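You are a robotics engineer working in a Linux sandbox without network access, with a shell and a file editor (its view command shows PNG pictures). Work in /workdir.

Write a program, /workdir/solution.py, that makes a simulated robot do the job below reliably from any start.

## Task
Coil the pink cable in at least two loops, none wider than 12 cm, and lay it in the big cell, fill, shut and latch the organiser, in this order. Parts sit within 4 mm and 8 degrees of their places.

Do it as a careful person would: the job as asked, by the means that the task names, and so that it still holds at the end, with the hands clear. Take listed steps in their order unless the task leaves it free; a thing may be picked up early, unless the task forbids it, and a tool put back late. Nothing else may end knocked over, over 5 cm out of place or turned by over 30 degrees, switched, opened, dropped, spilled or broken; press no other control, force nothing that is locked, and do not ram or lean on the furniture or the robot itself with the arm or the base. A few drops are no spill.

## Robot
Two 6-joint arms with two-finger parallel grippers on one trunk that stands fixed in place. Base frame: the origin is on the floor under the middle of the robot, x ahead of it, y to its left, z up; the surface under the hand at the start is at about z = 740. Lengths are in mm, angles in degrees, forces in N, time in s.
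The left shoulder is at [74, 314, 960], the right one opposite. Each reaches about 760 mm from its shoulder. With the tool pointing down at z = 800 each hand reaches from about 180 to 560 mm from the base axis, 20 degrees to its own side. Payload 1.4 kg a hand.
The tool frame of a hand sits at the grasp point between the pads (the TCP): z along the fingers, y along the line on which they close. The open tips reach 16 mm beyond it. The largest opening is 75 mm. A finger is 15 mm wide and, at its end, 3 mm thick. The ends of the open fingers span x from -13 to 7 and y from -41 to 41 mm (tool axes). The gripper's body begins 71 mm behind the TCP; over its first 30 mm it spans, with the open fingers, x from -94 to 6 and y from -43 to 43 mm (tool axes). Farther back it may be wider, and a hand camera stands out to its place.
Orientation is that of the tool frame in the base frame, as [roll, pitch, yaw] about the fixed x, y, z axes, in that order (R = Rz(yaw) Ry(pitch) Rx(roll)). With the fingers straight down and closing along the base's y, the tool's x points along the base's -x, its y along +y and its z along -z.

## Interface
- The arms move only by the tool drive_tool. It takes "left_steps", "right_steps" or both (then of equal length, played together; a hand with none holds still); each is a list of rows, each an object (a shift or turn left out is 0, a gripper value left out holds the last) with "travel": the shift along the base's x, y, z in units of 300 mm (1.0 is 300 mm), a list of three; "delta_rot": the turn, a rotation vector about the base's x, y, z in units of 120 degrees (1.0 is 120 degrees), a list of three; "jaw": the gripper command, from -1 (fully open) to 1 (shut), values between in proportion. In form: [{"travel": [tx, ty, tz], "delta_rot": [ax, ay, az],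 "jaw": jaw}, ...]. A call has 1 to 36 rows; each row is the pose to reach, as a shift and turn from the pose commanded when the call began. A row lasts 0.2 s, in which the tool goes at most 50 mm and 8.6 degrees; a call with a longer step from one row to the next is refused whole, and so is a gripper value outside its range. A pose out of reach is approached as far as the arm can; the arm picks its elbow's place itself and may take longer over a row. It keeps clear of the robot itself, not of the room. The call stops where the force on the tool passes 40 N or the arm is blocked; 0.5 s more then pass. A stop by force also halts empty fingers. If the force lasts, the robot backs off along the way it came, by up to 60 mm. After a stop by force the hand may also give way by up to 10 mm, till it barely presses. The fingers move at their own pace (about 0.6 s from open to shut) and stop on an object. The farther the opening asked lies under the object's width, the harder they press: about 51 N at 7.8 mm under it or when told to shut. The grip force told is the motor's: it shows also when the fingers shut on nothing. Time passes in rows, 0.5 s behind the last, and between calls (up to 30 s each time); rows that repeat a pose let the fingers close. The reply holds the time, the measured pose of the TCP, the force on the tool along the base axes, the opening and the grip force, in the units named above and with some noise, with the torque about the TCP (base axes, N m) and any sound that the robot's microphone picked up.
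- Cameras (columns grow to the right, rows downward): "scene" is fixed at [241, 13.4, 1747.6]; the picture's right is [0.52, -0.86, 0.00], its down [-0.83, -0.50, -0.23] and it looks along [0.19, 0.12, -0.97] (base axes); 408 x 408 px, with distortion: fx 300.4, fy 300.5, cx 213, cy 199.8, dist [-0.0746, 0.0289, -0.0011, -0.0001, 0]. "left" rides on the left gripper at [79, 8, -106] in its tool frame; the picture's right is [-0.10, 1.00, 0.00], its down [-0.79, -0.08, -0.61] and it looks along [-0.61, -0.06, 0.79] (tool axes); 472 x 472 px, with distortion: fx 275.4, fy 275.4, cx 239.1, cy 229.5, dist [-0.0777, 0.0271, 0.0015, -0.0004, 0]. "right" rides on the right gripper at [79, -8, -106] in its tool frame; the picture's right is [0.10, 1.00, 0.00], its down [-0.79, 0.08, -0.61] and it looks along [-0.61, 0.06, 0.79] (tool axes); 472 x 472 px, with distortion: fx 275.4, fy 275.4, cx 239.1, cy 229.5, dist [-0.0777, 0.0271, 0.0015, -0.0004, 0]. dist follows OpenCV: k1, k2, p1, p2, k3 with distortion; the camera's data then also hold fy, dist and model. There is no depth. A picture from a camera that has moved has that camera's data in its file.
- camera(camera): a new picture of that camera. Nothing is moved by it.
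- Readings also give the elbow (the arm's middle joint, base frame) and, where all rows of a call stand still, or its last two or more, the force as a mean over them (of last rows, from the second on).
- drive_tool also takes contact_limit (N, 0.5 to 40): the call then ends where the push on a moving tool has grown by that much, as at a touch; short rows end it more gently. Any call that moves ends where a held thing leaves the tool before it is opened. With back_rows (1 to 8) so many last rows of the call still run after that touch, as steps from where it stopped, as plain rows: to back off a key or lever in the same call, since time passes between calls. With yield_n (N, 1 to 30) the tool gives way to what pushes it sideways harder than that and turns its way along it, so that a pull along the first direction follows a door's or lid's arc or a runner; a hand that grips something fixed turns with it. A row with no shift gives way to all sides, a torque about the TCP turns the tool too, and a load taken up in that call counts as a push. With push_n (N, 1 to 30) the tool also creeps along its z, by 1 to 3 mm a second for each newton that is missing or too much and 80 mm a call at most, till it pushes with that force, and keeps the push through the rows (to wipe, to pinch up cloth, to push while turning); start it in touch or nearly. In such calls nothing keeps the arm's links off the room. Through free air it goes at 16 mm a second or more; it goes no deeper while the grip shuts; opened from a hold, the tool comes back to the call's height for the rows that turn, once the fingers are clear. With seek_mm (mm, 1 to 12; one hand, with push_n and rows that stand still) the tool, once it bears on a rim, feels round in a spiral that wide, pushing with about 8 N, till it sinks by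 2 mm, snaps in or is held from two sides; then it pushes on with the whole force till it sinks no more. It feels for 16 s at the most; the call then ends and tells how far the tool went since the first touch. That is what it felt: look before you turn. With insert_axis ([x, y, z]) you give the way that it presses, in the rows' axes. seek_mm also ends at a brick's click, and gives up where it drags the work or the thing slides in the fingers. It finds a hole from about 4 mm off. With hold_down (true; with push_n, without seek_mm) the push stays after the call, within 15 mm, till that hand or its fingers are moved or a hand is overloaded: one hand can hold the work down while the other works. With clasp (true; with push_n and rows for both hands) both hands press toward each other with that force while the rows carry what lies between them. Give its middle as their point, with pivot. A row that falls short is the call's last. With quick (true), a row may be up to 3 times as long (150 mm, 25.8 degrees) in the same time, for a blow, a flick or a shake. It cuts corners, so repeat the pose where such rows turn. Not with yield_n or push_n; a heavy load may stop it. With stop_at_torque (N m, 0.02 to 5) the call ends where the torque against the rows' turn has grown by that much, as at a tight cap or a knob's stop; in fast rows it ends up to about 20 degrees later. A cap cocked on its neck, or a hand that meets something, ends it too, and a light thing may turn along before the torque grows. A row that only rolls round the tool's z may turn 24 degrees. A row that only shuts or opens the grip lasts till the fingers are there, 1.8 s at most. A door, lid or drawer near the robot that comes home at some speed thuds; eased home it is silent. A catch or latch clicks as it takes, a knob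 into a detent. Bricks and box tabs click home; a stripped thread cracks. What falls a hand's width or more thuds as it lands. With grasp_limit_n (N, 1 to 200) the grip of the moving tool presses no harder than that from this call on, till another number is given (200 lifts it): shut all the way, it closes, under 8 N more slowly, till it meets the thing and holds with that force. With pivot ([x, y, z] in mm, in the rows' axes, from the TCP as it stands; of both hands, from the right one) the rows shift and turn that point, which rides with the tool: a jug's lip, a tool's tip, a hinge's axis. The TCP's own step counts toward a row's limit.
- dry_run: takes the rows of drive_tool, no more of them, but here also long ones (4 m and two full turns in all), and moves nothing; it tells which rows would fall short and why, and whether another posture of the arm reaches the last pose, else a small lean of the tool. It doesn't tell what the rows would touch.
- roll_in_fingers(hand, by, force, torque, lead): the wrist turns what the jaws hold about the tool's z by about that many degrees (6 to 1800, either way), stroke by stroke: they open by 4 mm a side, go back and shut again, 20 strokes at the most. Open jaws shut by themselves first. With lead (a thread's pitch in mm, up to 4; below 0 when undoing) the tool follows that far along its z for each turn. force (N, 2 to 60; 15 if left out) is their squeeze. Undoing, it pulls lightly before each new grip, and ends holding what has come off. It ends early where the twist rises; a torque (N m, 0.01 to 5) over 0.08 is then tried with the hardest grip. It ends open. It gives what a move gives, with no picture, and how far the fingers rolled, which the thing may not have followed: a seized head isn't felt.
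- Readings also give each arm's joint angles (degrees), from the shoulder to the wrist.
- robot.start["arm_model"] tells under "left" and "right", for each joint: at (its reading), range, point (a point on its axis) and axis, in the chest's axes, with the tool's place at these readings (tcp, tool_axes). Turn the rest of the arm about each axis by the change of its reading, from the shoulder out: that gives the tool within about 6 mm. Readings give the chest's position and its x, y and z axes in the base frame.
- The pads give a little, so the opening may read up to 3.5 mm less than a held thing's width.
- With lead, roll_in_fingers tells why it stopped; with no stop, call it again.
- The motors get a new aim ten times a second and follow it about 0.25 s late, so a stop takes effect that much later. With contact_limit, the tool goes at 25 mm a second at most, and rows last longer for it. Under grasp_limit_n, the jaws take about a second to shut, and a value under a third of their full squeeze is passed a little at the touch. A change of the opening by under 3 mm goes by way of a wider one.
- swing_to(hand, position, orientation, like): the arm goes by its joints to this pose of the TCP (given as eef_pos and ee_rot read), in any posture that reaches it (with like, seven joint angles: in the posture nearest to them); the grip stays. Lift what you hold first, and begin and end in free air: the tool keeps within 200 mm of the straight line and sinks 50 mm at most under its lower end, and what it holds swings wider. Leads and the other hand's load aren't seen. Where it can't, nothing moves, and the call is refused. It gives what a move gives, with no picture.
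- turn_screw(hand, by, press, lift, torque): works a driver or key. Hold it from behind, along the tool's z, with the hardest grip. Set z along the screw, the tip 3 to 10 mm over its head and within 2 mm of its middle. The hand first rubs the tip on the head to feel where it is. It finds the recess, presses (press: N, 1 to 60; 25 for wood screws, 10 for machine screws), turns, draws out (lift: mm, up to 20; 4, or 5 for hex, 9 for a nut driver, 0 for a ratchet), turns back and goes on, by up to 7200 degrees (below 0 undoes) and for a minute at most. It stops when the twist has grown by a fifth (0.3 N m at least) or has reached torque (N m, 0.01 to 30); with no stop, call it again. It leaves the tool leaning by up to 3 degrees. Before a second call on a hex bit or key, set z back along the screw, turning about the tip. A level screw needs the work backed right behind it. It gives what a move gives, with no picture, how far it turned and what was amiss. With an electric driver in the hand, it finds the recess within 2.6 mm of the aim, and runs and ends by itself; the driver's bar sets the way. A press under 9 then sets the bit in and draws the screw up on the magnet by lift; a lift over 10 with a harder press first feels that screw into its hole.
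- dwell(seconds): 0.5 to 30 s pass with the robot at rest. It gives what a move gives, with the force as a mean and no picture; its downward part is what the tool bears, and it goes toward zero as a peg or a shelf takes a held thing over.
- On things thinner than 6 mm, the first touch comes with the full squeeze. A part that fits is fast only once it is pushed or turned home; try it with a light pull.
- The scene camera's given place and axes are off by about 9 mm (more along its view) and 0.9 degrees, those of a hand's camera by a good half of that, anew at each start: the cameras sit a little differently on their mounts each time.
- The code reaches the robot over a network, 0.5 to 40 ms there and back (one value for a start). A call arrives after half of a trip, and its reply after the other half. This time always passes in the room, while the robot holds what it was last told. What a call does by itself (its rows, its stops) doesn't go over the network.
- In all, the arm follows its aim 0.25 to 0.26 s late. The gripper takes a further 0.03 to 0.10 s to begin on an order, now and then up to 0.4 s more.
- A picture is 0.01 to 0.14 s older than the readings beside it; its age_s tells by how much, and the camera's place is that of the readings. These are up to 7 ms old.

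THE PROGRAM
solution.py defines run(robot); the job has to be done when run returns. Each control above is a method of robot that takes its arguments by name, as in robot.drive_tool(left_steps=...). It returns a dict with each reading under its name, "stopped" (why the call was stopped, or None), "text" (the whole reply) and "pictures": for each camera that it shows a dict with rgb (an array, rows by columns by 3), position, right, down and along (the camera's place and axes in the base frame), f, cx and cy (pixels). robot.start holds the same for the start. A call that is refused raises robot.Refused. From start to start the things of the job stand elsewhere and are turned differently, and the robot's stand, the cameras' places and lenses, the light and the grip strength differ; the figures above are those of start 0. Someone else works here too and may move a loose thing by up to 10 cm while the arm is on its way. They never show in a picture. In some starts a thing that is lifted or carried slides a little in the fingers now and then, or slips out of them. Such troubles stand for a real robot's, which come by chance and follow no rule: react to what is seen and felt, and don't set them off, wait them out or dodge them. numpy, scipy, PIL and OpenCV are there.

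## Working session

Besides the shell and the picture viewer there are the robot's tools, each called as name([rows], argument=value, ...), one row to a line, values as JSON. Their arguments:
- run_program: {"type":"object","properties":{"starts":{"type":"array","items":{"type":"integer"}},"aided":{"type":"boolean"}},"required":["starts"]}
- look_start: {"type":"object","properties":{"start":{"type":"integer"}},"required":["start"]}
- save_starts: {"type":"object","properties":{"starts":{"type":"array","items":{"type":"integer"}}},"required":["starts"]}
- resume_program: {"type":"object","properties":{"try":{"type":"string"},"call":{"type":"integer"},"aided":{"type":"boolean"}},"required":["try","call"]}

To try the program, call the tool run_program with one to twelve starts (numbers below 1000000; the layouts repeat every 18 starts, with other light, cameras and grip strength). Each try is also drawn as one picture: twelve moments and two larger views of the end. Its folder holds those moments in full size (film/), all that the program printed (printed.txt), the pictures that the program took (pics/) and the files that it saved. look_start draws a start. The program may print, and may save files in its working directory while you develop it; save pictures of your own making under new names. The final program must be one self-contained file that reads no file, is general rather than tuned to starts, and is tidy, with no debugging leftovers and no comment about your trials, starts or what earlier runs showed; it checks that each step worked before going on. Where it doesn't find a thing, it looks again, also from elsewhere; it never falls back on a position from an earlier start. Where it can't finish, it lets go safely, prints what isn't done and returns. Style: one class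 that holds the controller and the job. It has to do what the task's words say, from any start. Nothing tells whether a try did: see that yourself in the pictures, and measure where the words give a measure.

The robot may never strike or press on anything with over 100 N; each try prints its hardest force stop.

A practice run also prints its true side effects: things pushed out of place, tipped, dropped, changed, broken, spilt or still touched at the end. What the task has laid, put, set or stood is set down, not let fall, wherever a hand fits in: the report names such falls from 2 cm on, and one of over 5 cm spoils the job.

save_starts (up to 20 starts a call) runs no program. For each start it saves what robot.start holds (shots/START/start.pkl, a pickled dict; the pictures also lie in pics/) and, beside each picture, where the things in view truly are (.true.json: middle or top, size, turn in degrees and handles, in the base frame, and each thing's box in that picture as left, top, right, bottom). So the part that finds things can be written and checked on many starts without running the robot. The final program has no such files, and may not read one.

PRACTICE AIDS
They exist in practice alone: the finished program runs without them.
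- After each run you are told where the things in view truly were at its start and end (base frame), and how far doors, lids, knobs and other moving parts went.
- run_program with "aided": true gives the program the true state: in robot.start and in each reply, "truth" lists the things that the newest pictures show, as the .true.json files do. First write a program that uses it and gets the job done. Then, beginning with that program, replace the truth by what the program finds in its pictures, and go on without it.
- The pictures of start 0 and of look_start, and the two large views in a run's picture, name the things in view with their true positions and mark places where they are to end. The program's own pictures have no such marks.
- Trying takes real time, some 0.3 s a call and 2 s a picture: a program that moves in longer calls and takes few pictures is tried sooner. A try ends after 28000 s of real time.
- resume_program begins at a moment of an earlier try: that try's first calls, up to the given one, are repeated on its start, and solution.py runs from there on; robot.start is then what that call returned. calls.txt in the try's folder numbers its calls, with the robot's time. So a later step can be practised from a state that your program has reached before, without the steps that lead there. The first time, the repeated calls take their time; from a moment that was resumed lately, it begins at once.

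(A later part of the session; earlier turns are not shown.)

```bash
cd /workdir; sed -n 880,1345p dev/job.py
```

```text
            held = point is not None and self.pinch_strand('left', point, facing(yaw, lean))
            if held:
                self.rise('left', 820)
                held = self.holds('left')
                if held and final:
                    return 4.0 * k
                if held:
                    spot, new = self.bow(4 * (wanted - k))
                    turned = self.radial('left', line[k]) + wrap(yaw - self.radial('left', line[k]))
                    self.sweep('left', [(*line[k], 815, turned), (*(spot + 25 * heading(new + 45)), 830, turned + wrap(new - course)),
                                        (*spot, RIM + 14, turned + wrap(new - course))], lean)
                self.let_go('left', 30)
            misses += not held
            self.park('left')
        raise self.Failed('the middle of the pink cable could not be gripped')

    def fetch(self, line):
        """Draw the cable toward the organiser by its wide plug, and lay that down on the right, clear of the small one."""
        cell, spot, pointing = self.box[:2], self.parking(), bearing(line[0] - line[2])
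        if np.linalg.norm(self.ends[1] - spot) < 115:
            self.move_plug(1, spot + [-25, -155], -45)
        grip = self.grip_plug((line[0] + 12 * heading(pointing), pointing, PLUG_WIDTH[-1]), 0)
        if grip:
            yaw, lean, _ = grip
            self.sweep('right', [(*self.tip('right')[:2], 830, yaw), (*(cell + [20, -60]), 930, 50), (*(cell + [50, 150]), 980, 60),
                                 (*(cell + [120, 100]), 930, 10), (spot[0] + 15, cell[1] - 20, 870, -60),
                                 (*spot, 790, -90), (*spot, TABLE + 7, -90)], lean)
            self.let_go('right')
        return bool(grip)

    def parking(self):
        """Where the wide plug lies out of the way."""
        return np.array([min(self.box[0] + 180, 525), self.box[1] - 200])

    def sweep(self, hand, waypoints, pitch=0.0, wish=(0.0, 0.0), **options):
        """Carry the fingertips through (x, y, z, yaw), leaning as needed and turning as far as the wrist goes."""
        waypoints = np.array(waypoints, float)
        dense = [waypoints[0]]
        for a, b in zip(waypoints, waypoints[1:]):
            count = int(max(np.linalg.norm((b - a)[:3]) / 80, abs(b[3] - a[3]) / 24)) + 1
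            dense += list(np.linspace(a, b, count + 1)[1:])
        goals, lean, leans = [], np.array(wish, float), []
        for *point, yaw in dense[::-1]:
            radial = self.radial(hand, point)
            for room, choices in ((132, 5), (126, 5), (120, 5), (114, 30), (108, 90), (96, 130)):
                turned = np.clip(yaw, radial - room, radial + room)
                found = self.posture(hand, np.array(point), turned, pitch, 0.7 * lean + 0.3 * np.array(wish), choices)
                if found:
                    *goal, lean = found
                    goals.append(goal)
                    leans.append((round(turned), *lean))
                    break
            else:
                leans.append((round(yaw), 'none'))
        self.note('sweep', [l for l in leans[::-1] if l[1] == 'none' or np.hypot(*l[1:]) > 42], leans[-1], leans[0])
        return bool(goals) and self.drive(hand, *goals[::-1], **options)

    def posture(self, hand, point, yaw, pitch, wish, choices=60):
        """The pose with the fingertips at a point whose lean is nearest to a wished one, with that lean."""
        for lean in LEANS[np.argsort(np.linalg.norm(LEANS - wish, axis=1))][:choices]:
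            rot = spin([-lean[1], lean[0], 0]) @ facing(yaw, pitch)
            if self.reachable(hand, point - rot @ PAD, rot):
                return point - rot @ PAD, rot, lean
        return None

    def settle(self, hand):
        """Make up for the joints' give, so that the hand truly stands where it was sent."""
        pos, rot = self.target[hand]
        self.move(hand, pos + np.clip(pos - self.pose(hand)[0], -12, 12), step=20)

    def sink(self, hand, height):
        """Make up for the joints' give on the way down, so that the fingertips are truly this low."""
        self.move(hand, self.target[hand][0] + [0, 0, np.clip(height - self.tip(hand)[2], -14, 0)], step=5)

    def anchor(self, yaw, radius, height, roll=42.0):
        """Hold the middle of the cable over the side of the big cell, the left hand leaning out of the way; False if it cannot."""
        options = product((0, 6, 12, 20, 30), (0, 8, 16), (0, -8, -16, 8, -26))
        for back, less, more in sorted(options, key=lambda option: 1.5 * option[0] + option[1] + abs(option[2]) / 2):
            course = yaw - back * np.sign(yaw - 10)
            rot = turn(np.r_[heading(course), 0], less - roll) @ facing(course, PITCH + more)
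            pos = np.r_[self.box[:2] + radius * heading(course + 90), TABLE + height] - rot @ PAD
            if self.reachable('left', pos - [8, 0, 0], rot):
                self.move('left', pos, rot, step=25)
                self.settle('left')
                return True
        self.note('no anchor', yaw, radius, height)
        return False

    def plug_stance(self, point, pointing, sense, width=36):
        """Yaw and lean of the right hand on a plug: turned as far against the sense as it goes, else along the plug."""
        radial, point = self.radial('right', point), np.r_[point, TABLE][:3]
        most = 162 if width <= 30 else 140
        first = radial - sense * most + sense * ((sense * (pointing - radial) + most) % 180) if sense else pointing
        options = product((0, 180) if sense else (0,), range(0, most - 112, 7), (0, 12, -12, 24, -24, 36, 46))
        for flip, aside, lean in sorted(options, key=lambda option: option[0] + 2 * option[1] + abs(option[2])):
            yaw = first + sense * flip - aside * np.sign(first - radial)
            rot = facing(yaw, lean)
            pos = self.strand_pose('right', point, rot, width)
            if (pos is not None and (pos + np.array([[-130, 0, -130], CAMERA]) @ rot.T)[:, 0].max() < max(570, point[0] + 45)
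                    and all(self.reachable('right', pos + [0, 0, up], rot) for up in (-8, 50))):
                return yaw, lean, first + sense * flip
        return None

    def grip_plug(self, plug, sense):
        """Grip a plug with the right hand, after a closer look; gives the hand's yaw and lean and the plug's heading."""
        point, _, width = plug
        view = self.look('right', point, yaw=0.6 * self.radial('right', point), height=880)
        near = [seen for seen in (self.plugs(view, point, 110) if view else []) if abs(seen[2] - width) < 3.5]
        point, pointing, _ = min(near or [plug], key=lambda seen: np.linalg.norm(seen[0] - point))
        raised = self.off_box(point) < 25
        point = self.locate_strand(point, pointing, ['right'], int(width)) if raised else np.r_[point, TABLE + 4]
        stance = point is not None and self.plug_stance(point, pointing, sense, 38)
        self.note('grip', point, round(pointing), stance)
        if not stance or not self.pinch_strand('right', point, facing(*stance[:2]), 14):
            return None
        if self.opening('right') < 5:
            self.let_go('right', 30)
            return None
        return *stance[:2], pointing + stance[0] - stance[2]

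    def let_go(self, hand, wider=12):
        self.grip(hand, self.opening(hand) + wider, hold=1)
        pos, rot = self.target[hand]
        self.move(hand, pos - 70 * rot[:, 2] if rot[2, 2] < -0.8 else pos + [0, 0, 70], step=25)

    def move_plug(self, sense, spot, pointing):
        """Lay the plug of one half of the cable down at a place."""
        for attempt in range(3):
            plug = self.find_plug(sense)
            grip = plug and self.grip_plug(plug, 0)
            if grip:
                self.ends[sense] = spot
                self.sweep('right', [(*self.tip('right')[:2], 800, grip[0]), (*spot, 800, pointing), (*spot, TABLE + 7, pointing)], grip[1])
                self.let_go('right')
                return

    def straighten(self, sense, length):
        """Draw one half of the cable out by its plug or, where that cannot be gripped, by a strand."""
        plug = self.find_plug(sense)
        grip = plug and self.grip_plug(plug, -sense)
        self.note('straighten', grip)
        if not grip:
            self.pull_clear(sense)
            return
        (yaw, lean, pointing), pull, kinks = grip, LOBES[sense]['pull'], len(self.kinks[sense])
        spot = self.ends[sense] = self.tip('left')[:2] + (length - 50 - 45 * kinks) * heading(pull)
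        goal, height = yaw - sense * (wrap(sense * (pointing - pull) - 80 * kinks - 20) + 70), 70
        if self.in_cell(plug[0]) > -30:
            goal, height = yaw - sense * 200, 170
        self.put_down([(*plug[0], TABLE + height, yaw), (*spot, TABLE + 60, goal), (*spot, TABLE + 7, goal)], lean)

    def pull_clear(self, sense):
        """Draw one half of the cable a little away from the organiser, by the free strand nearest to its plug."""
        centre = (self.ends[sense] + self.placed([-130, 0, 0])[:2]) / 2
        view = self.look('right', centre, yaw=0.6 * self.radial('right', centre), height=930)
        cells = np.argwhere(np.nan_to_num(self.pink_map(view, centre, 150)) > 0.35) + centre - 150 if view else np.zeros((0, 2))
        for point in sorted(cells[self.off_box(cells) > 25], key=lambda cell: np.linalg.norm(cell - self.ends[sense]))[:600:20]:
            near = cells[np.linalg.norm(cells - point, axis=1) < 19]
            point = near.mean(0)
            axes = np.linalg.svd(near - point)[2]
            stance = len(near) > 80 and np.abs((near - point) @ axes[1]).max() < 7 and self.plug_stance(point, bearing(axes[0]), sense, 27)
            if stance:
                point = self.locate_strand(point, bearing(axes[0]), ['right'], 3)
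                if point is not None and self.pinch_strand('right', point, facing(*stance[:2])):
                    shift, (yaw, lean, _) = np.r_[70 * heading(self.box[2] - 90)], stance
                    self.put_down([(*point[:2], TABLE + 70, yaw), (*(point[:2] + shift), TABLE + 60, yaw), (*(point[:2] + shift), TABLE + 6, yaw)], lean)
                    self.ends[sense] = self.ends[sense] + shift
                self.note('pull clear', point)
                return

    def tail(self, sense):
        """The last stretch of one half of the cable, as points 4 mm apart from its plug on, with all the pink near it."""
        plug = self.find_plug(sense)
        if plug is None or self.in_cell(plug[0]) > 0:
            return None
        centre = plug[0] - 35 * heading(plug[1])
        yaw = 0.6 * self.radial('right', centre)
        view = self.look('right', centre - 45 * heading(yaw), yaw=yaw, height=915)
        plug = self.own_plug(view, centre, 130, sense)
        if plug is None:
            return None
        point, pointing, _ = plug
        top = self.pink_map(view, centre, 180, TABLE + 2)
        cells, pink = self.trace(top, point - 12 * heading(pointing) - centre + 180, pointing + 180, 170, [0] + self.kinks[sense])
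        self.show(view, centre, 180, cells)
        return cells + centre - 180, pink, np.argwhere(np.nan_to_num(top) > 0.3) + centre - 180

    def grip_tail(self, sense, along):
        """Pinch the bare cable about this far behind a plug; gives the stretch ahead, the hand's yaw and lean and the cable's heading."""
        found = self.tail(sense)
        if found is None:
            self.note('no tail')
            return None
        line, pink, cells = found
        for k in sorted(range(max(int(along / 4) - 4, 3), int(along / 4) + 4), key=lambda k: abs(4 * k + 4 - along)):
            course = bearing(line[k - 2] - line[k + 2])
            offsets = cells - line[k]
            beside = np.abs(offsets @ heading(course + 90))[np.abs(offsets @ heading(course)) < 13]
            width = min(30.0, 2 * beside[beside > 8].min(initial=99) - 10)
            clear = width > 15 and self.off_box(line[k]) > 12 and pink[k] > 0.38 and np.mean(pink[:k + 3] > 0.25) > 0.85
            stance = clear and self.plug_stance(line[k], course, sense, width)
            if stance:
                break
        else:
            self.note('no tail grip', along, line[k] - self.box[:2], round(width), np.mean(pink[:k + 3] > 0.25))
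            return None
        yaw, lean, parallel = stance
        rot = facing(yaw, lean)
        self.approach('right', self.resting('right', line[k], rot, width, TABLE), rot)
        opening = self.pinch('right', line[k], rot, width)
        self.note('tail', 4 * k + 4, np.round(line[k] - self.box[:2]), round(course), 'yaw', round(yaw), lean, round(width), opening, 'bend', round(sense * wrap(bearing(line[0] - line[6]) - bearing(line[14] - line[24]))))
        if opening > 5.5:
            self.let_go('right')
            return None
        end = line[0] + (31 - 4 * sense) * heading(bearing(line[0] - line[2]))
        return (np.vstack([end, line[:k]]) - line[k]) @ turn('z', parallel - yaw)[:2, :2], yaw, lean, course + yaw - parallel

    def put_down(self, way, lean):
        """Carry the cable along a way that ends on the table, and leave it there."""
        self.sweep('right', way, lean)
        self.sink('right', TABLE + 6)
        self.let_go('right', 16)

    def turn_round(self, sense, length, grip, yaw):
        """Lay the held end down turned toward the cell, for a new grip from the other side, its hook clear of the organiser."""
        ahead, gripped, lean, course = grip
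        plan, tip = LOBES[sense], self.tip('right')[:2]
        self.anchor(plan['anchor'][0], plan['aside'], plan['anchor'][2])
        for reach in np.arange(0.62 * length, length - 36, 4):
            at = self.tip('left')[:2] + reach * heading(plan['drop'])
            turned = min(sense * (self.radial('right', at) + 85 - plan['drop']) % 360, 120 + 0.75 * (length - reach))
            hooks = np.array([at + ahead @ turn('z', course - plan['drop'] - sense * less)[:2, :2] for less in np.linspace(turned - 60, turned, 7)])
            if self.off_box(hooks).min() > 16:
                break
        goal = yaw + 90 * sense + wrap(plan['drop'] + sense * (turned - 90) - (course + yaw - gripped))
        self.note('turn round', round(length), round(reach), round(turned), round(self.off_box(hooks).min()), round(yaw), round(goal))
        self.put_down([(*tip, TABLE + 30, yaw), (*(at + [10 * sense, -8]), TABLE + 50, goal - 15 * sense), (*at, TABLE + 6, goal)], lean)
        self.ends[sense] = hooks[2, 0]

    def tauten(self, pull):
        """Creep along a heading till the cable holds the right hand back; gives the distance between the hands, or None."""
        for step in range(12):
            before = self.tip('right')[:2] @ heading(pull)
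            self.move('right', self.target['right'][0] + np.r_[9 * heading(pull), 0], step=9)
            if step and self.tip('right')[:2] @ heading(pull) - before < 4.5:
                return (self.tip('right') - self.tip('left'))[:2] @ heading(pull)
        return None

    def kink(self, sense, length):
        """Bend the end of one half of the cable, so that it keeps a hook, and leave that turned toward the cell."""
        plan, pull = LOBES[sense], LOBES[sense]['pull']
        for kink in plan['kinks'][len(self.kinks[sense]):]:
            for attempt in range(6):
                grip = self.grip_tail(sense, kink[0])
                if not grip:
                    if attempt % 2:
                        self.straighten(sense, length)
                    continue
                (ahead, yaw, lean, course), held = grip, self.tip('left')[:2]
                straight, along = yaw + wrap(pull - course), 4 * len(ahead)
                spot = self.ends[sense] = held + (length - along - 25) * heading(pull)
                self.sweep('right', [(*self.tip('right')[:2], TABLE + 12, yaw), (*spot, TABLE + 12, straight + 15 * sense)], lean)
                reach = self.tauten(pull)
                self.note('taut', reach and round(reach + along), round(length))
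                if reach:
                    break
                self.put_down([(*spot, TABLE + 8, straight)], lean)
                self.check_anchor()
            else:
                raise self.Failed('the end of the pink cable could not be gripped')
            spot, length, bent = held + (reach - 10) * heading(pull), reach + along - 5, straight + sense * kink[1]
            self.sweep('right', [(*(spot + 10 * heading(pull)), TABLE + 12, straight + 40 * sense), (*spot, TABLE + 12, bent)], lean)
            self.kinks[sense].append(along + 5)
            spot = self.ends[sense] = spot - 35 * heading(pull) + 10 * heading(pull + 90 * sense)
            if kink == plan['kinks'][-1]:
                self.sweep('right', [(*spot, TABLE + 20, bent)], lean)
                self.turn_round(sense, length - along, grip, bent)
            else:
                self.put_down([(*spot, TABLE + 8, bent - 10 * sense)], lean)

    def check_anchor(self):
        if not self.holds('left'):
            raise self.Failed('the pink cable slipped from the left hand')

    def hook_shift(self, point, hook):
        """The least shift of a place for the right hand with which the hook that it holds lies inside the big cell."""
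        shifts = np.array(list(product(range(-40, 41, 4), repeat=2)), float)
        spots = point + shifts
        tight = (np.maximum(7 - self.in_cell(spots[:, None] + hook).min(1), 0) + 2 * np.maximum(21 - self.in_cell(spots), 0)
                 + 2 * np.maximum(58 - np.linalg.norm(spots - self.tip('left')[:2], axis=1), 0))
        best = np.argmin(np.linalg.norm(shifts, axis=1) + 4 * tight)
        self.note('hook', np.round(self.local(point)), np.round(self.local(point + hook[0])), shifts[best], round(tight[best]))
        return shifts[best]

    def lay(self, sense, grip, turned):
        """Raise the held end high, turn it round and lower it into the big cell, so that its half forms a loop."""
        (ahead, yaw, lean, _), plan = grip, LOBES[sense]
        way = np.array([(x * sense, y, TABLE + z, yaw + sense * max(0, plan['total'] - short - turned)) for x, y, z, short in plan['path']])
        way[:, :2] = self.box[:2] + way[:, :2] @ turn('z', -plan['yaw'])[:2, :2]
        self.sweep('right', [(*self.tip('right')[:2], TABLE + 50, yaw), way[0]], lean, (0, -15))
        if not self.holds('right'):
            self.let_go('right')
            return False
        self.anchor(plan['yaw'], *plan['hold'][0])
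        swing = sense * min(sense * (way[-1, 3] - yaw), sense * (self.radial('right', self.box) - yaw) + 126)
        hook = ahead @ turn('z', -swing)[:2, :2]
        way[-3:, :2] += np.outer((0.5, 1, 1), self.hook_shift(way[-1, :2], hook))
        self.sweep('right', way, lean, (0, -15))
        self.anchor(plan['yaw'], *plan['hold'][1])
        self.sink('right', TABLE + 10)
        self.ends[sense] = way[-1, :2] + 0.6 * hook[0]
        self.let_go('right')
        return True

    def lobe(self, sense, length):
        """Make one half of the cable into a loop in the big cell, while the left hand holds the middle."""
        plan = LOBES[sense]
        self.anchor(*plan['anchor'])
        self.kink(sense, length)
        self.view_cell()
        for stroke in range(10):
            grip = self.grip_tail(sense, HOLD)
            if not grip:
                if stroke % 2:
                    self.straighten(sense, length)
                continue
            ahead, yaw, _, course = grip
            turned = 250 + wrap(sense * (course - plan['yaw'] - 90 - 90 * sense) - 250)
            room = sense * (self.radial('right', self.box) - yaw) + 120
            self.note('stroke', sense, 'turned', round(turned), 'can', round(turned + room))
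            if turned + room < plan['total'] - 45:
                self.turn_round(sense, length - 4 * len(ahead) - 20, grip, yaw)
            elif self.lay(sense, grip, turned):
                if self.lies_inside(sense):
                    return
                self.note('REDO')
                self.check_anchor()
                self.anchor(*plan['anchor'])
                self.straighten(sense, length)
        raise self.Failed('the pink cable could not be laid in a loop')

    def view_cell(self, hand='right'):
        """Look down on the big cell, as straight as a hand can, and take the organiser's pose anew."""
        goals = [self.aim(hand, self.box[:2], yaw=self.box[2] - SIDE[hand] * aside, lean=lean, height=height)
                 for aside, lean, height in product((0, 25, -25, -50, 50), (-14, -8), (920, 895))]
        goals = sorted(filter(None, goals), key=lambda goal: np.linalg.norm((goal[0] + goal[1] @ CAMERA - self.box)[:2]) // 25)
        for goal in goals[:5:2]:
            self.move(hand, *goal, jaw=75, hold=1)
            view = self.picture(hand)
            if self.relocate(view):
                return view
        raise self.Failed('the organiser was not found again')

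    def inside(self, view, places):
        """How far inside the big cell's walls something may be that shows at these places on the level of their top."""
        eye = self.camera(view)[0]
        return np.maximum(self.in_cell(places), self.in_cell(eye[:2] + (places - eye[:2]) * (eye[2] - TABLE - 4) / (eye[2] - RIM)))

    def overhang(self, view, plug):
        """How far a plug sticks out over the big cell's walls."""
        point, pointing, width = plug
        return -self.inside(view, point + np.arange(-9, 1.3 * width + 1)[:, None] * heading(pointing)).min()

    def outline(self, view):
        """Points on the outline of all the pink in and round the big cell, on the level of the top of its walls."""
        mask = ndi.binary_opening(np.nan_to_num(self.pink_map(view, self.box[:2], 140, RIM + 3 + self.lift)) > 0.33)
        return np.argwhere(mask & ~ndi.binary_erosion(mask)) + self.box[:2] - 140

    def lies_inside(self, sense):
        """Whether a half that has been laid is in the big cell, but for what can be tucked in at the end."""
        for attempt in range(3):
            view = self.view_cell()
            self.save(view, 'cellB' if sense > 0 else 'cellA')
            plug = self.own_plug(view, self.box[:2], 140, sense, RIM + 3 + self.lift)
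            self.note('laid', plug and round(self.overhang(view, plug), 1), np.sum(self.inside(view, self.outline(view)) < -5))
            if sense < 0:
                return np.sum(self.inside(view, self.outline(view)) < -5) < 260
            if plug is None:
                plug = self.find_plug(sense)
                return plug is None or self.in_cell(plug[0]) > -30
            if not -0.5 < self.overhang(view, plug) < 55 or attempt == 2:
                return self.overhang(view, plug) < 15
            self.tuck(*plug)

    def spill(self, view):
        """Place, heading and thickness of a piece of the pink cable that lies on or over the big cell's walls, or None."""
        for plug in self.plugs(view, self.box[:2], 140, RIM + 3 + self.lift):
            if self.overhang(view, plug) > -0.5:
                return plug
        cells = self.outline(view)
        self.note('spill', view['hand'], np.sort(self.inside(view, cells))[[0, 8, 30]], np.round(self.local(self.camera(view)[0])))
        if np.sum(self.inside(view, cells) < 0) < 9:
            return None
        near = cells[np.linalg.norm(cells - cells[self.inside(view, cells).argmin()], axis=1) < 18]
        axis = np.linalg.svd(near - near.mean(0), full_matrices=False)[2][0]
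        return near.mean(0), bearing(axis * np.sign(axis @ (near.mean(0) - self.box[:2]))), 7

    def tuck(self, point, pointing, thick):
        """Put a piece that sticks out back into the big cell, a plug with a turn along its loop."""
        thick, sense = int(thick), 1 if thick < 14 else -1
        point = self.locate_strand(point, pointing, ['right'], thick)
        stance = point is not None and self.plug_stance(point, pointing, sense, 28 + thick)
        self.note('tuck', point, round(pointing), thick, stance)
        if not stance or not self.pinch_strand('right', point, facing(*stance[:2]), thick + 4):
            return
        yaw, lean, _ = stance
        side, plug = bearing(point[:2] - self.box[:2]), self.opening('right') > 5
        swing = sense * np.clip(60 + wrap(sense * (side - pointing) + 65), 0, 140) if plug else 0.0
        spot = self.box[:2] + 30 * heading(side + 20 * sense * plug)
        self.note('swing', self.opening('right'), round(swing))
        self.sweep('right', [(*point[:2], max(point[2], RIM) + 10, yaw), (*spot, RIM + 12, yaw + 1.15 * swing),
                             (*spot, TABLE + 12, yaw + swing)], lean, step=20)
        self.sink('right', TABLE + 11)
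        self.let_go('right', 10)

    def wind(self):
        """Hold the middle of the pink cable over the big cell and lay each half round in it."""
        middle = self.take_middle()
        lengths = {-1: middle, 1: CABLE - 30 - middle}
        if not self.anchor(*LOBES[1]['anchor']):
            raise self.Failed('the left hand cannot hold the cable over the big cell')
        if min(np.linalg.norm(self.ends[1] - place) for place in (self.ends[-1], self.parking())) < 110:
            self.straighten(1, lengths[1])
        self.move_plug(-1, self.parking(), -85)
        self.keep(lengths=lengths)
        for sense in (1, -1):
            self.lobe(sense, lengths[sense])
        self.park('right')
        self.anchor(24, 44, 30, 12)
        self.anchor(24, 46, 12, 12)
        self.let_go('left')
        self.park('left')

    def coil(self):
        """Coil the pink cable in the big cell."""
        self.wind()
        for attempt in range(7):
            for hand in HANDS[::-1]:
                self.park(OTHER[hand])
                view = self.view_cell(hand)
                self.save(view, 'cell' if hand == 'right' else 'cellL')
                spill = self.spill(view)
                if spill:
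                    self.park('left')
                    self.tuck(*spill)
                    break
            else:
                return
        raise self.Failed('the pink cable does not lie coiled in the big cell')

    def release(self):
        """Set down what the hands hold, and take them away."""
        for hand in HANDS[::-1]:
            if self.opening(hand) < 20:
                tip = self.tip(hand)
                self.rise(hand, self.target[hand][0][2] - max(0, tip[2] - self.relief(tip) - 18))
                self.let_go(hand)
            self.park(hand)

    # ---------------------------------------------------------------- the white cable

    def bundle_match(self, view, pose, camera, part):
        """How well the white cable's pattern at a pose (x, y, heading of its back, lift) correlates with a view."""
        pixels = self.project(view, self.placed(BUNDLE[part], pose), camera)
        seen = ndi.map_coordinates(view['bright'], pixels.T[::-1], order=1)
        return np.corrcoef(np.exp(seen), BUNDLE_SHADE[part])[0, 1] if seen.min() > 0 else 0.0
```

```bash
cd /workdir; sed -n 1345,1700p dev/job.py; cat dev/t_f.py dev/hook.py dev/mk.sh dev/s.sh dev/t.sh dev/r.sh
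```

```text
        return np.corrcoef(np.exp(seen), BUNDLE_SHADE[part])[0, 1] if seen.min() > 0 else 0.0

    def fit_bundle(self, view, pose, steps=(3, 3, 8, 0), part=slice(None)):
        """Score and pose of the best match of the white cable near a pose."""
        camera, pose = self.camera(view), np.array(pose, float)
        best = self.bundle_match(view, pose, camera, part)
        for scale in (1, 1, 1, 0.5, 0.5, 0.5, 0.25, 0.25, 0.12, 0.12, 0.06):
            for step, sign in product(np.diag(steps)[np.nonzero(steps)], (scale, -scale)):
                score = self.bundle_match(view, pose + sign * step, camera, part)
                if score > best:
                    best, pose = score, pose + sign * step
        return best, pose

    def spot_bundle(self, view, centre, half):
        """Score and pose of the loose white cable in a view, searched this far round a place."""
        centre = np.asarray(centre, float)[:2]
        top = self.overhead(view, np.exp(view['bright']), centre, half + 30, 755.0, cell=2.0)
        places = centre + 2.0 * np.stack(np.mgrid[:len(top) - 30, :len(top) - 30], -1) - 2 * (half // 2)
        back, left = self.local(places)
        weight = np.where(self.off_box(places) > 0, 1, 0.8) * (ndi.minimum_filter(top, 25)[15:-15, 15:-15] > 0)
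        weight[np.hypot(back + SMALL_CELL[1], left - SMALL_CELL[0]) < 25] = 0       # the cable that is packed already
        pattern = np.full((65, 65), 0.3, np.float32)
        pattern[tuple(np.int32(BUNDLE[:, 1::-1] + 32).clip(0, 64).T)] = BUNDLE_SHADE
        best = (0.0, np.r_[centre, 0, 0])
        for yaw in range(0, 360, 12):
            turned = ndi.rotate(ndi.gaussian_filter(pattern, 1.0), yaw, reshape=False, order=1, cval=0.3)[2:-2:2, 2:-2:2]
            score = cv2.matchTemplate(top, turned, cv2.TM_CCOEFF_NORMED) * weight
            if score.max() > best[0]:
                best = score.max(), np.r_[places.reshape(-1, 2)[score.argmax()], yaw, 0]
        score, pose = self.fit_bundle(view, best[1])
        return score - 0.1 * (self.off_box(pose) == 0 and self.local(pose)[0] > HINGE), pose

    def find_bundle(self, last):
        """Pose of the loose white cable from a close view, looking first where it was last; or None."""
        places = [self.box[:2] + place for place in ([50, 270], [160, 230], [0, 350], [150, 360], [0, 150], [100, 0])]
        for place in last + places:
            view = self.look('left', place[:2], yaw=0.6 * self.radial('left', place), lean=5, height=930)
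            score, pose = self.spot_bundle(view, place, 230) if view else (0, None)
            for aside in (0, 40) if score > 0.4 else ():
                radial = self.radial('left', pose)
                view = self.look('left', pose[:2] + 20 * heading(radial), yaw=radial + aside, height=845)
                score, found = self.spot_bundle(view, pose, 110) if view else (0, None)
                self.note('bundle', round(score, 2), found)
                if score > 0.5:
                    return found
        return None

    def bundle_grip(self, pose, flip, lean, roll=0.0):
        """Pose of the left hand on the wide plug of the white cable."""
        rot, point = facing(pose[2] - 90 + flip, lean, roll), self.placed(WHITE_PLUG, pose)
        return self.resting('left', point, rot, 14, point[2]), rot

    def can_grip(self, pose, *stance):
        pos, rot = self.bundle_grip(pose, *stance)
        return all(self.reachable('left', pos + [0, 0, up], rot) for up in (-5, 60))

    def bundle_place(self):
        return np.r_[self.placed(SMALL_CELL)[:2], self.box[2], 2.0]

    def spare_place(self, yaw):
        """A pose on the table, left of the organiser, in which the white cable can be gripped anew."""
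        return np.array([330.0, self.placed([215, 0, 0])[1], yaw, 0])

    def bundle_plan(self, pose):
        """A stance to pick the white cable up in, and where it goes: into its cell, or first to a handier place."""
        stances = [(flip, lean) for lean in (8, 0, 18, -10, 28) for flip in (0, 180)]
        for stance in stances:
            if self.can_grip(pose, *stance) and self.can_grip(self.bundle_place(), *stance):
                return (*stance, 0), self.bundle_place()
        for roll, stance, aside in product((0, 10, -10, 20, -20, 30, -30), stances, (0, 30, -30, 60, -60, 85, -85)):
            handy = self.spare_place(self.radial('left', self.spare_place(0)) + 90 + aside)
            if self.can_grip(pose, *stance, roll) and self.can_grip(handy, *stance) and self.can_grip(handy, 0, 8):
                return (*stance, roll), handy
        raise self.Failed('the white cable is out of reach')

    def take_bundle(self, pose, stance):
        """Pinch the white cable by its wide plug, after a look from right above; gives the hand's height over it."""
        pos, rot = self.bundle_grip(pose, *stance)
        self.approach('left', pos, rot, jaw=75)
        self.move('left', pos + [0, 0, 40], rot, step=20, hold=1)
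        view = self.picture('left')
        if self.off_box(pose) == 0:
            (back, left), swing = self.local(pose), pose[2] - self.box[2]
            score = self.relocate(view, 24, 6)
            seen = np.r_[self.placed([left, back, 0])[:2], self.box[2] + swing, 0]
        else:
            score, seen = self.fit_bundle(view, pose)
        self.note('close', score, seen - pose)
        if score < 0.5:
            return None
        seen[3] = pose[3]
        pos, rot = self.bundle_grip(seen, *stance)
        width = self.pinch('left', self.placed(WHITE_PLUG, seen), rot, 24, WHITE_PLUG[2] + seen[3], firmly=False, gently=seen[3] > 0)
        self.note('white', np.round(stance), width, self.pose('left')[0] - pos)
        return self.pose('left')[0][2] - pos[2] if 11 < width < 17 else None

    def held_miss(self, stance, over):
        """Shift and turn that bring the held white cable over its cell, from the holes in its plug and the cell's rim."""
        view = self.picture('left')
        self.relocate(view, 24, 6)
        pos, rot = self.pose('left')
        pose = np.r_[0, 0, bearing(rot[:2, 1]) + stance[0], -over]
        pose += np.insert(pos - self.bundle_grip(np.r_[pose[:3], 0], *stance[:2])[0], 2, 0)
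        holes = self.placed(HOLES, pose)
        top = ndi.gaussian_filter(self.overhead(view, view['bright'], holes, (9, 11), holes[2], pose[2], 0.5), 1.0)
        dark = np.min([np.roll(top, (a, b), (0, 1)) + np.roll(top, (-a, -b), (0, 1))
                       for a, b in ((0, 4), (4, 0), (3, 3), (3, -3))], 0) / 2 - top
        pair = np.minimum(dark[4:-16], dark[16:-4])[:, 4:-4]
        back, left = (np.array(np.unravel_index(pair.argmax(), pair.shape)) - (np.array(pair.shape) - 1) / 2) / 2
        self.note('holes', round(pair.max(), 2), left, back)
        if pair.max() > 0.18:
            pose[:2] = self.placed([left, back, 0], pose)[:2]
        miss = self.bundle_place() - pose
        return miss[:2], wrap(miss[2])

    def set_bundle(self, goal, stance, over):
        """Carry the white cable to a place and lower it there, into the organiser by sight; False if it is lost."""
        def shift(miss, swing, height):
            now, (sent, rot) = self.pose('left')[0], self.target['left']
            self.move('left', sent + [*miss, pos[2] + over + height - now[2]], turn('z', swing) @ rot, step=6, hold=1)
            return self.pose('left')[0] - [*(now[:2] + miss), pos[2] + over + height]

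        self.rise('left', self.pose('left')[0][2] + 45)
        pos, rot = self.bundle_grip(goal, *stance[:2])
        self.move('left', pos + [0, 0, 48], rot, step=25, angle=6)
        if self.opening('left') < 11:
            return False
        self.move('left', pos + [0, 0, 40], step=15, hold=1)
        if self.off_box(goal) > 0:
            shift([0, 0], 0, -3)
            return self.opening('left') > 11
        for aside in (0, 3, -3):
            miss, swing = self.held_miss(stance, over)
            rest = shift(miss + aside * heading(self.box[2]), swing, 33)
            rest = shift(-rest[:2], 0, 26)
            rest = shift(-rest[:2], 0, 8)
            self.note('down', aside, miss, round(swing, 1), rest)
            if self.opening('left') < 11:
                return False
            if rest[2] < 12:
                break
            self.move('left', self.target['left'][0] + [0, 0, 38], step=15, hold=1)
        else:
            return self.set_bundle(self.spare_place(self.box[2]), stance, over)
        for height in (2, -2):
            miss, swing = self.held_miss(stance, over)
            self.note('centre', miss, round(swing, 1), shift(np.clip(miss, -4, 4), np.clip(swing, -4, 4), height))
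        return self.opening('left') > 11

    def packed_bundle(self):
        """Pose of the white cable in its cell, with whether it sits right; None if it is not there."""
        view = self.view_box('left', SMALL_CELL, 855)
        lift = [0, 0, 0, 2 + self.lift]
        score, pose = self.fit_bundle(view, self.spot_bundle(view, self.bundle_place(), 30)[1] + lift, (1, 1, 3, 0))
        clear, rear = self.fit_bundle(view, np.r_[self.placed(SMALL_CELL * [1, -1, 1])[:2], self.box[2], 0] + lift, (1, 1, 3, 0))
        pose[3] = 2.0
        miss = self.bundle_place() - pose
        self.note('packed', round(score, 2), round(clear, 2), np.array(self.local(pose)), round(wrap(miss[2]), 1), round(miss[3], 1), np.array(self.local(rear)))
        if score < 0.45:
            return None, False
        return pose, score > 0.85 * clear and np.linalg.norm(miss[:2]) < 3.2 and abs(wrap(miss[2]) - 1.5) < 5

    def fill(self):
        """Set the loose white cable in the empty small cell, the same way round as the other one."""
        self.park('right')
        pose, last = None, []
        for attempt in range(7):
            pose = self.find_bundle(last) if pose is None else pose
            if pose is None:
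                continue
            stance, goal = self.bundle_plan(pose)
            over = self.take_bundle(pose, stance)
            carried = over is not None and self.set_bundle(goal, stance, over)
            self.grip('left', min(self.opening('left') + 9, 23), hold=1)
            self.move('left', self.target['left'][0] + [0, 0, 70], step=20)
            last, boxed, pose = [goal if carried else self.tip('left')], self.off_box(goal if carried else pose) == 0, None
            if boxed:
                pose, right = self.packed_bundle()
                self.spy('packed')
                if right:
                    return
        raise self.Failed('the white cable does not sit in its cell')

    # ---------------------------------------------------------------- the lid and the latches

    def view_box(self, hand, point=(33, 0, 0), height=890):
        """Look at a point of the organiser and take the organiser's pose anew; gives the view."""
        for aside, more in ((0, 0), (30, 0), (-30, 40), (0, 80)):
            place = self.placed(point)[:2]
            view = self.look(hand, place, yaw=self.radial(hand, place) + SIDE[hand] * aside, height=height + more)
            if view and self.relocate(view):
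                return view
        raise self.Failed('the organiser was not found again')

    def wall_grip(self, radius, lean, angle=LID_OPEN, box=None):
        """Pose of the left hand as it pinches the lid's left wall, with the lid at this angle."""
        box = self.box if box is None else box
        rot = facing(box[2], lean + LID_OPEN - angle)
        return self.placed([134.5, *lid_point(radius, 1, angle)], box) - rot @ PAD, rot

    def wall_stance(self, angles, boxes):
        """Radius and lean with which the left hand can hold the lid at these angles and places, or None."""
        for lean, radius in product((5, 15, 25, -8), (90, 70, 105)):
            if all(self.reachable('left', *self.wall_grip(radius, lean, angle, box), 6) for angle, box in product(angles, boxes)):
                return radius, lean
        return None

    def take_lid(self, radius, lean):
        """Pinch the left wall of the open lid; False if the fingers do not find it."""
        pos, rot = self.wall_grip(radius, lean)
        self.approach('left', pos, rot, jaw=24)
        if 0.4 < self.pinch('left', pos + rot @ PAD, rot, 24, lid_point(radius, 6)[1], firmly=False, gently=True) < 4:
            return True
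        self.note('no wall', self.opening('left'))
        self.let_go('left')
        return False

    def prop(self, hand, angles, depths, outside):
        """Poses in which the shut fingers, coming from their side, touch the lid's edge on its outside or inside."""
        sideways = np.r_[heading(self.box[2] + 90), 0]
        for roll, lean in sorted(product((50, 40, 60), (0, 12, -12, 24, -24, 36, -36)), key=lambda pair: abs(pair[0] - 50) + abs(pair[1])):
            rot, poses = facing(self.box[2], lean, -SIDE[hand] * roll), []
            for angle, depth in zip(angles, depths):
                normal = np.r_[heading(self.box[2]) * np.sin(np.radians(angle)), np.cos(np.radians(angle))] * (1 if outside else -1)
                edge = self.placed([33.3 + SIDE[hand] * 100, *lid_point(100, 8 * outside, angle)])
                section = np.array([[x, y, 0] for x in (7, -9 - depth) for y in (-5, 5)]) @ rot.T
                section -= np.outer(section @ sideways, rot[:, 2]) / (rot[:, 2] @ sideways)
                poses.append((edge + (depth - TIP) * rot[:, 2] - (section @ normal).min() * normal, rot))
            if all(self.reachable(hand, *pose) for pose in poses):
                return poses
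        return None

    def lid_plan(self):
        """How the left hand raises the lid, the right one pushes it over and the left one lowers it."""
        return (self.wall_stance((LID_OPEN, 160, 132), [self.box]), self.prop('right', (148, 134, 118, 103, 88, 76, 66), [30] * 7, True),
                self.prop('left', (62, 48, 35, 24, 15), (30, 30, 26, 18, 10), False))

    def latch_pose(self, hand, back, height):
        """Pose with the near fingertip at a point before a latch, and the far one over the lid."""
        rot = turn(np.r_[heading(self.box[2] + 90), 0], -14.5) @ facing(self.box[2] - 90 * SIDE[hand])
        return self.placed([LATCHES[hand], back, height]) - TIP * rot[:, 2] + SIDE[hand] * 36 * rot[:, 1], rot

    def handy(self, box):
        """Whether the hands could fill, shut and latch the organiser if it stood there."""
        now, self.box = self.box, box
        good = (all(self.reachable(hand, *self.latch_pose(hand, -80, height)) for hand, height in product(HANDS, (750, 790)))
                and self.can_grip(self.bundle_place() - [8, 0, 0, 0], 0, 8) and None not in self.lid_plan())
        self.box = now
        return good

    def make_room(self):
        """Slide the organiser by its lid, if the hands cannot work on it where it stands, and no farther than they need."""
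        for attempt in range(3):
            self.park('left')
            middle = self.placed([33, 0, 0])[:2]
            for shift, swing in sorted(product(range(-40, 81, 8), range(-30, 31, 5)), key=lambda pair: np.hypot(pair[0], 1.8 * pair[1])):
                goal = np.r_[middle + [shift, 0] - 33 * heading(self.box[2] + swing + 90), self.box[2] + swing]
                if abs(goal[2]) <= abs(self.box[2]) + 5 and self.handy(goal):
                    break
            else:
                raise self.Failed('the organiser stands out of reach')
            self.note('room', shift, swing)
            if shift == swing == 0:
                return
            goal += (goal - self.box) * 0.1
            stance = self.wall_stance([LID_OPEN], [self.box, goal])
            if stance and self.take_lid(*stance):
                self.drive('left', *[self.wall_grip(*stance, 185, box) for box in np.linspace(self.box, goal, 3)], step=10, angle=3)
                self.move('left', *self.wall_grip(*stance, box=goal), hold=1)
                self.let_go('left')
                self.box = goal
            self.view_box('left')
        self.park('left')

    def lid_angle(self, view):
        """The angle at which the lid's lines fit a view best."""
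        def support(angle):
            found = self.edges(view, self.box, lid_lines(angle)[[1, 4, 5, 6, 7]], 2.5)
            return np.sum(np.abs(self.edge_terms(view, self.box, found)[0]) < 1.2)
        angles = [0, 3, 6, 10, 15, 22, *range(72, 110, 3), 182, 185, LID_OPEN]
        self.note('lid', [(angle, support(angle)) for angle in sorted(angles, key=support)[-3:]])
        return max(angles, key=support)

    def swing_lid(self, upright):
        """Raise the lid with the left hand, push it over with the right one, and ease it down with the left."""
        self.park('left')
        stance, push, catch = self.lid_plan()
        if stance is None or push is None:
            raise self.Failed('the lid is out of reach')
        if not upright:
            if not self.take_lid(*stance):
                return
            self.drive('left', *[self.wall_grip(*stance, angle) for angle in np.linspace(180, 132, 6)], step=15, angle=5)
            self.view_box('right', (-25, -15, 0), 900)
            push = self.lid_plan()[1] or push
            self.move('right', self.target['right'][0] + [0, -100, 20])
        right = np.r_[heading(self.box[2] - 90), 0]
        self.move('right', push[0][0] + 80 * right + [0, 0, 60], push[0][1], jaw=0)
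        self.drive('right', (push[0][0] + 50 * right, push[0][1]), *push[:2], step=15)
        if not upright:
            self.grip('left', 24, hold=1)
            pos, rot = self.target['left']
            self.move('left', pos - 25 * rot[:, 2], step=10)
            self.move('left', pos - 50 * rot[:, 2] - 70 * right + [0, 0, 30], jaw=0)
        catch = self.lid_plan()[2] or catch
        if catch:
            self.move('left', catch[0][0] - 60 * right, catch[0][1], jaw=0)
            self.move('left', *catch[0], step=20)
        self.drive('right', *push[2:], step=12)
        self.move('right', push[-1][0] + 70 * right + [0, 0, 50])
        if catch:
            self.drive('left', *catch[1:], step=12)
            self.move('left', catch[-1][0] - 35 * right + [0, 0, 2], step=8)
        self.park('right')

    def shut(self):
        """Shut the lid."""
        for attempt in range(4):
            self.rise('left', 900)
            view = self.view_box('left', height=930)
            angle = self.lid_angle(view)
            if angle < 30:
                return
            if angle > 150:
                self.make_room()
            self.swing_lid(angle < 150)
        raise self.Failed('the lid is not shut')

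    def latch(self, hand):
        """Fold a latch down with the near finger, press the lid with the far one, and squeeze till it clicks."""
        self.park(OTHER[hand])
        for press in (9, 13, 16):
            self.view_box(hand)
            self.move(hand, *self.latch_pose(hand, -73, 830), jaw=72)
            self.move(hand, *self.latch_pose(hand, -73, 787), step=15)
            lag = np.clip(self.pose(hand)[0] - self.target[hand][0], -8, 8)
            self.move(hand, self.latch_pose(hand, -72, 760)[0] - lag, step=5, hold=1)
            clicks = self.clicks
            self.spy('down')
            self.move(hand, self.latch_pose(hand, -72, 758 - press)[0] - lag, step=5)
            self.note('pressed', self.pose(hand)[0] - self.latch_pose(hand, -72, 758)[0])
            for width, force in ((67, 7), (63, 7), (59, 200), (52, 200)):
                self.grip(hand, width, hold=3, grasp_limit_n=force)
                if self.clicks > clicks:
                    break
            self.spy((width, force))
            home = self.clicks > clicks
            self.move(hand, self.target[hand][0] + [0, 0, press + 4], step=5, grasp_limit_n=200)
            self.move(hand, self.target[hand][0] + [0, 0, 60], step=20, jaw=75)
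            if home:
                return
        raise self.Failed(f'the {hand} latch did not click')

def test(s, robot):
    s.survey()
    s.keep('cal')
    s.make_room()
    s.coil()
    s.keep('coiled')
    s.fill(); s.shut()
    s.latch('left'); s.latch('right')
    s.park('right'); s.show(s.view_box('left'), s.placed([33, 0, 0])[:2], 130, height=770); s.park('left'); s.note('DONE')


import pickle, traceback, os
VARIANT = int(os.getcwd().split('start')[-1]) if 'start' in os.getcwd() else 0
class Debug(Job):
    def note(self, *words):
        print(round(self.reply['t'], 1), *words, file=open('log.txt', 'a'))

    def keep(self, name='state', **more):
        pickle.dump(dict(error=self.error, box=self.box, level=self.level, ends=self.ends, kinks=self.kinks, start={k: v for k, v in self.robot.start.items() if k != 'pictures'}, **more), open(name + '.pkl', 'wb'))
        self.note(name.upper(), more)

    def save(self, view, name):
        self.show(view, self.box[:2], 110, height=RIM + 3 + self.lift)
        cv2.imwrite(name + '.png', np.uint8(np.clip(1.3 * self.overhead(view, view['rgb'][..., ::-1].copy(), self.box[:2], 85, 748 + self.lift, self.box[2], 0.5), 0, 255))[::-1, ::-1])

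    def plot(self, top, cells):
        im = cv2.cvtColor(np.uint8(np.clip(np.nan_to_num(top, nan=.3), 0, 1) * 255), cv2.COLOR_GRAY2BGR)
        for k, c in enumerate(cells[::4]): cv2.circle(im, (int(c[1]), int(c[0])), 9 if k == 26 else 2, (0, 0, 255), -1)
        for a, b in LINES[[0, 1, 2, 3, 4, 10, 11, 12, 13]]: cv2.line(im, *(tuple(np.int32(self.placed(p)[:2] - MAP_CENTRE + MAP_HALF)[::-1].tolist()) for p in (a, b)), (0, 160, 0), 2)
        c = int(np.clip(self.box[1] - 120 - MAP_CENTRE[1] + MAP_HALF[1], 310, 610)); im = np.vstack([im, np.zeros((59, im.shape[1], 3), np.uint8)])[:, c - 310:c + 310]
        self.tile(im[::-1, ::-1].copy())

    def snap(self, tag='', half=260):
        shot = self.robot.camera(camera='scene')['pictures']['scene']
        view = dict(focal=np.array([shot['f'], shot['fy']]), middle=np.array([shot['cx'], shot['cy']]), dist=np.array(shot['dist'], float))
        cam = np.array(shot['position'], float), np.array([shot['right'], shot['down'], shot['along']], float).T
        g = np.linspace(half, -half, 240); P = np.dstack([*np.meshgrid(self.box[0] + g, self.box[1] - 90 + g, indexing='ij'), np.full((240, 240), 750)])
        px = self.project(view, P, cam).astype(np.float32); im = cv2.remap(np.asarray(shot['rgb'], np.float32), px[..., 0], px[..., 1], cv2.INTER_CUBIC)
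        im = np.uint8(np.clip(im[..., ::-1] * 110 / im.mean(), 0, 255)).copy(); cv2.putText(im, tag, (3, 14), 0, .5, (0, 255, 255), 1); self.tile(im)

    def spy(self, tag):
        truth = self.robot.camera(camera='scene').get('truth') or []
        box = [t for t in truth if t['name'] == 'guest cable organiser']; rel = []
        for t in truth if box else ():
            if 'white' in t['name']:
                d = np.array(t['centre']) - box[0]['centre']; rel.append(np.array([d[:2] @ heading(box[0]['yaw'] + 90), d[:2] @ heading(box[0]['yaw'] + 180) + 33.4, t['centre'][2] - 752, wrap(t['yaw'] - box[0]['yaw'])]))
        self.note('spy', tag, *[t.get('now') if 'now' in t else np.r_[t['centre'], t['yaw']] for t in sorted(truth, key=lambda t: t['name']) if 'organiser' in t['name'] and abs(t.get('now', 0) - 88) > .3], *sorted(rel, key=lambda r: r[0]))

    def raw(self, hand, box=(90, 390)):
        v = self.picture(hand); a, b = box; im = cv2.resize(np.uint8(np.clip(v['rgb'][a - 40:b - 40, a:b, ::-1] * 1.4, 0, 255)), (240, 240), interpolation=cv2.INTER_AREA)
        self.tile(im)

    def tile(self, im):
        self.tiles = getattr(self, 'tiles', []) + [cv2.resize(im, (160, 160), interpolation=cv2.INTER_AREA)]
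        tiles = self.tiles + [np.zeros_like(self.tiles[0])] * (-len(self.tiles) % 12)
        cv2.imwrite('tiles.png', np.vstack([np.hstack(tiles[k:k + 12]) for k in range(0, len(tiles), 12)]))

    def show(self, view, centre, half, strand=(), cell=None, yaw=0, width=0, height=TABLE + 3):
        im = np.uint8(np.clip(self.overhead(view, view['rgb'][..., ::-1].copy(), centre, half, height) * 1.3, 0, 255))
        for p in strand[9::10]: cv2.circle(im, (int(p[1]), int(p[0])), 3, (255, 255, 0), -1)
        for sg in (-1, 1) if cell is not None else ():
            a, b = (cell + sg * (width + 3) / 2 * heading(yaw + 90) + k * heading(yaw) for k in (-6, 6))
            cv2.line(im, (int(a[1]), int(a[0])), (int(b[1]), int(b[0])), (0, 255, 0), 2)
        self.tile(im[::-1, ::-1].copy())


def run(robot):
    np.set_printoptions(precision=1, suppress=True, linewidth=200, legacy='1.25')
    if 'RESUME' in globals():
        now = robot.start; robot.start = pickle.load(open(f'/workdir/runs/{RESUME}/cal.pkl', 'rb'))['start']; s = Debug(robot)
        s.__dict__.update(pickle.load(open(f'/workdir/runs/{RESUME}/{globals().get("STATE", "state")}.pkl', 'rb'))); s.reply = {**s.reply, **now}
        [s.resume(h) for h in HANDS]
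    else: s = Debug(robot)
    try: test(s, robot)
    except Exception: s.note(traceback.format_exc()[-900:]); print('EXC')
Debug.heard = lambda s: [s.note('SOUND', l[-90:]) for l in s.reply['text'].split('\n') if any(w in l for w in ('click', 'thud', 'crack'))]
cd /workdir; cat dev/job.py dev/$1.py dev/hook.py > solution.py; python -m py_compile solution.py
cd /workdir; date; for d in runs/$1_*; do echo "${d#runs/} tuck $(grep -c ' tuck' $d/log.txt) redo $(grep -c REDO $d/log.txt) str $(grep -c straighten $d/log.txt) short $(grep -c 'short:' $d/log.txt) turned $(grep -o 'turned [0-9]*' $d/log.txt | cut -c8- | tr '\n' ' ') $(grep -e COILED $d/log.txt | cut -d' ' -f1) $(grep -v '^$' $d/log.txt | tail -1 | sed 's/.*Failed://' | cut -c1-100)"; done
python - $1 <<'Q' 2>/dev/null
import cv2,numpy as np,glob,sys
ims=[]
for d in sorted(glob.glob(f'runs/{sys.argv[1]}_start*')):
    im=[cv2.imread(f'{d}/{n}.png') for n in ('cellB','cellA','cell')]; im=np.vstack([np.zeros((280,280,3),np.uint8) if i is None else cv2.resize(np.uint8(np.clip(i*(105/i.mean()),0,255)),(280,280),interpolation=cv2.INTER_AREA) for i in im])
    if not im.any(): continue
    cv2.putText(im,d[14:],(4,18),0,.6,(0,255,255),2); cv2.circle(im,(140,700),99,(0,255,0),1); ims.append(im)
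ims+=[ims[0]*0]*(-len(ims)%6)
cv2.imwrite('v/a.png',np.vstack([np.hstack(ims[k:k+6]) for k in range(0,len(ims),6)]))
Q
cd /workdir; r=$1; shift; for n in "$@"; do echo "== $n"; grep -v -e ' pinch [lr]' -e '^  ' -e 'sweep \[\]' -e ' box ' -e relocate -e ' plug ' -e ' spy' runs/${r}_start$n/log.txt | sed 's/, /,/g; s/  */ /g; s/array//g' | cut -c1-${W:-100} | tail -${N:-25}; done
python - $r "$@" <<'Q'
import cv2,numpy as np,sys
I=[cv2.imread(f'runs/{sys.argv[1]}_start{n}/tiles.png') for n in sys.argv[2:]]
cv2.imwrite('v/a.png',np.vstack([np.vstack([i,np.full((4,i.shape[1],3),255,np.uint8)]) for i in I if i is not None]))
Q
cd /workdir; echo "RESUME='$2'" | cat dev/job.py - dev/$1.py dev/hook.py > solution.py; python -m py_compile solution.py
```

```bash
cd /workdir; sh dev/s.sh 069; cat v7/log1.txt
```

```text
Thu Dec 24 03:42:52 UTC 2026
069_start0 tuck 0 redo 0 str 3 short 4 turned    the end of the pink cable could not be gripped
069_start1 tuck 0 redo 0 str 0 short 0 turned 243 254  386.4 512.1 DONE
069_start13 tuck 0 redo 1 str 6 short 0 turned 266    the pink cable could not be laid in a loop
069_start23 tuck 0 redo 0 str 1 short 1 turned    the pink cable slipped from the left hand
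069_start29 tuck 3 redo 1 str 2 short 1 turned 378 162 243 261  559.2 723.2 DONE
069_start3 tuck 7 redo 0 str 0 short 0 turned 257 235    the pink cable does not lie coiled in the big cell
069_start38 tuck 0 redo 1 str 6 short 2 turned 249    the pink cable could not be laid in a loop
069_start45 tuck 3 redo 0 str 0 short 0 turned 250 246  457.4  the white cable does not sit in its cell
069_start51 tuck 0 redo 0 str 1 short 0 turned 243 239  447.8 685.3 DONE
069_start53 tuck 0 redo 0 str 0 short 0 turned 260 234  332.4 449.1 DONE
069_start7 tuck 6 redo 0 str 0 short 3 turned 226 235  634.2 746.4 DONE
069_start8 tuck 7 redo 0 str 0 short 0 turned 260 240    the pink cable does not lie coiled in the big cell
```

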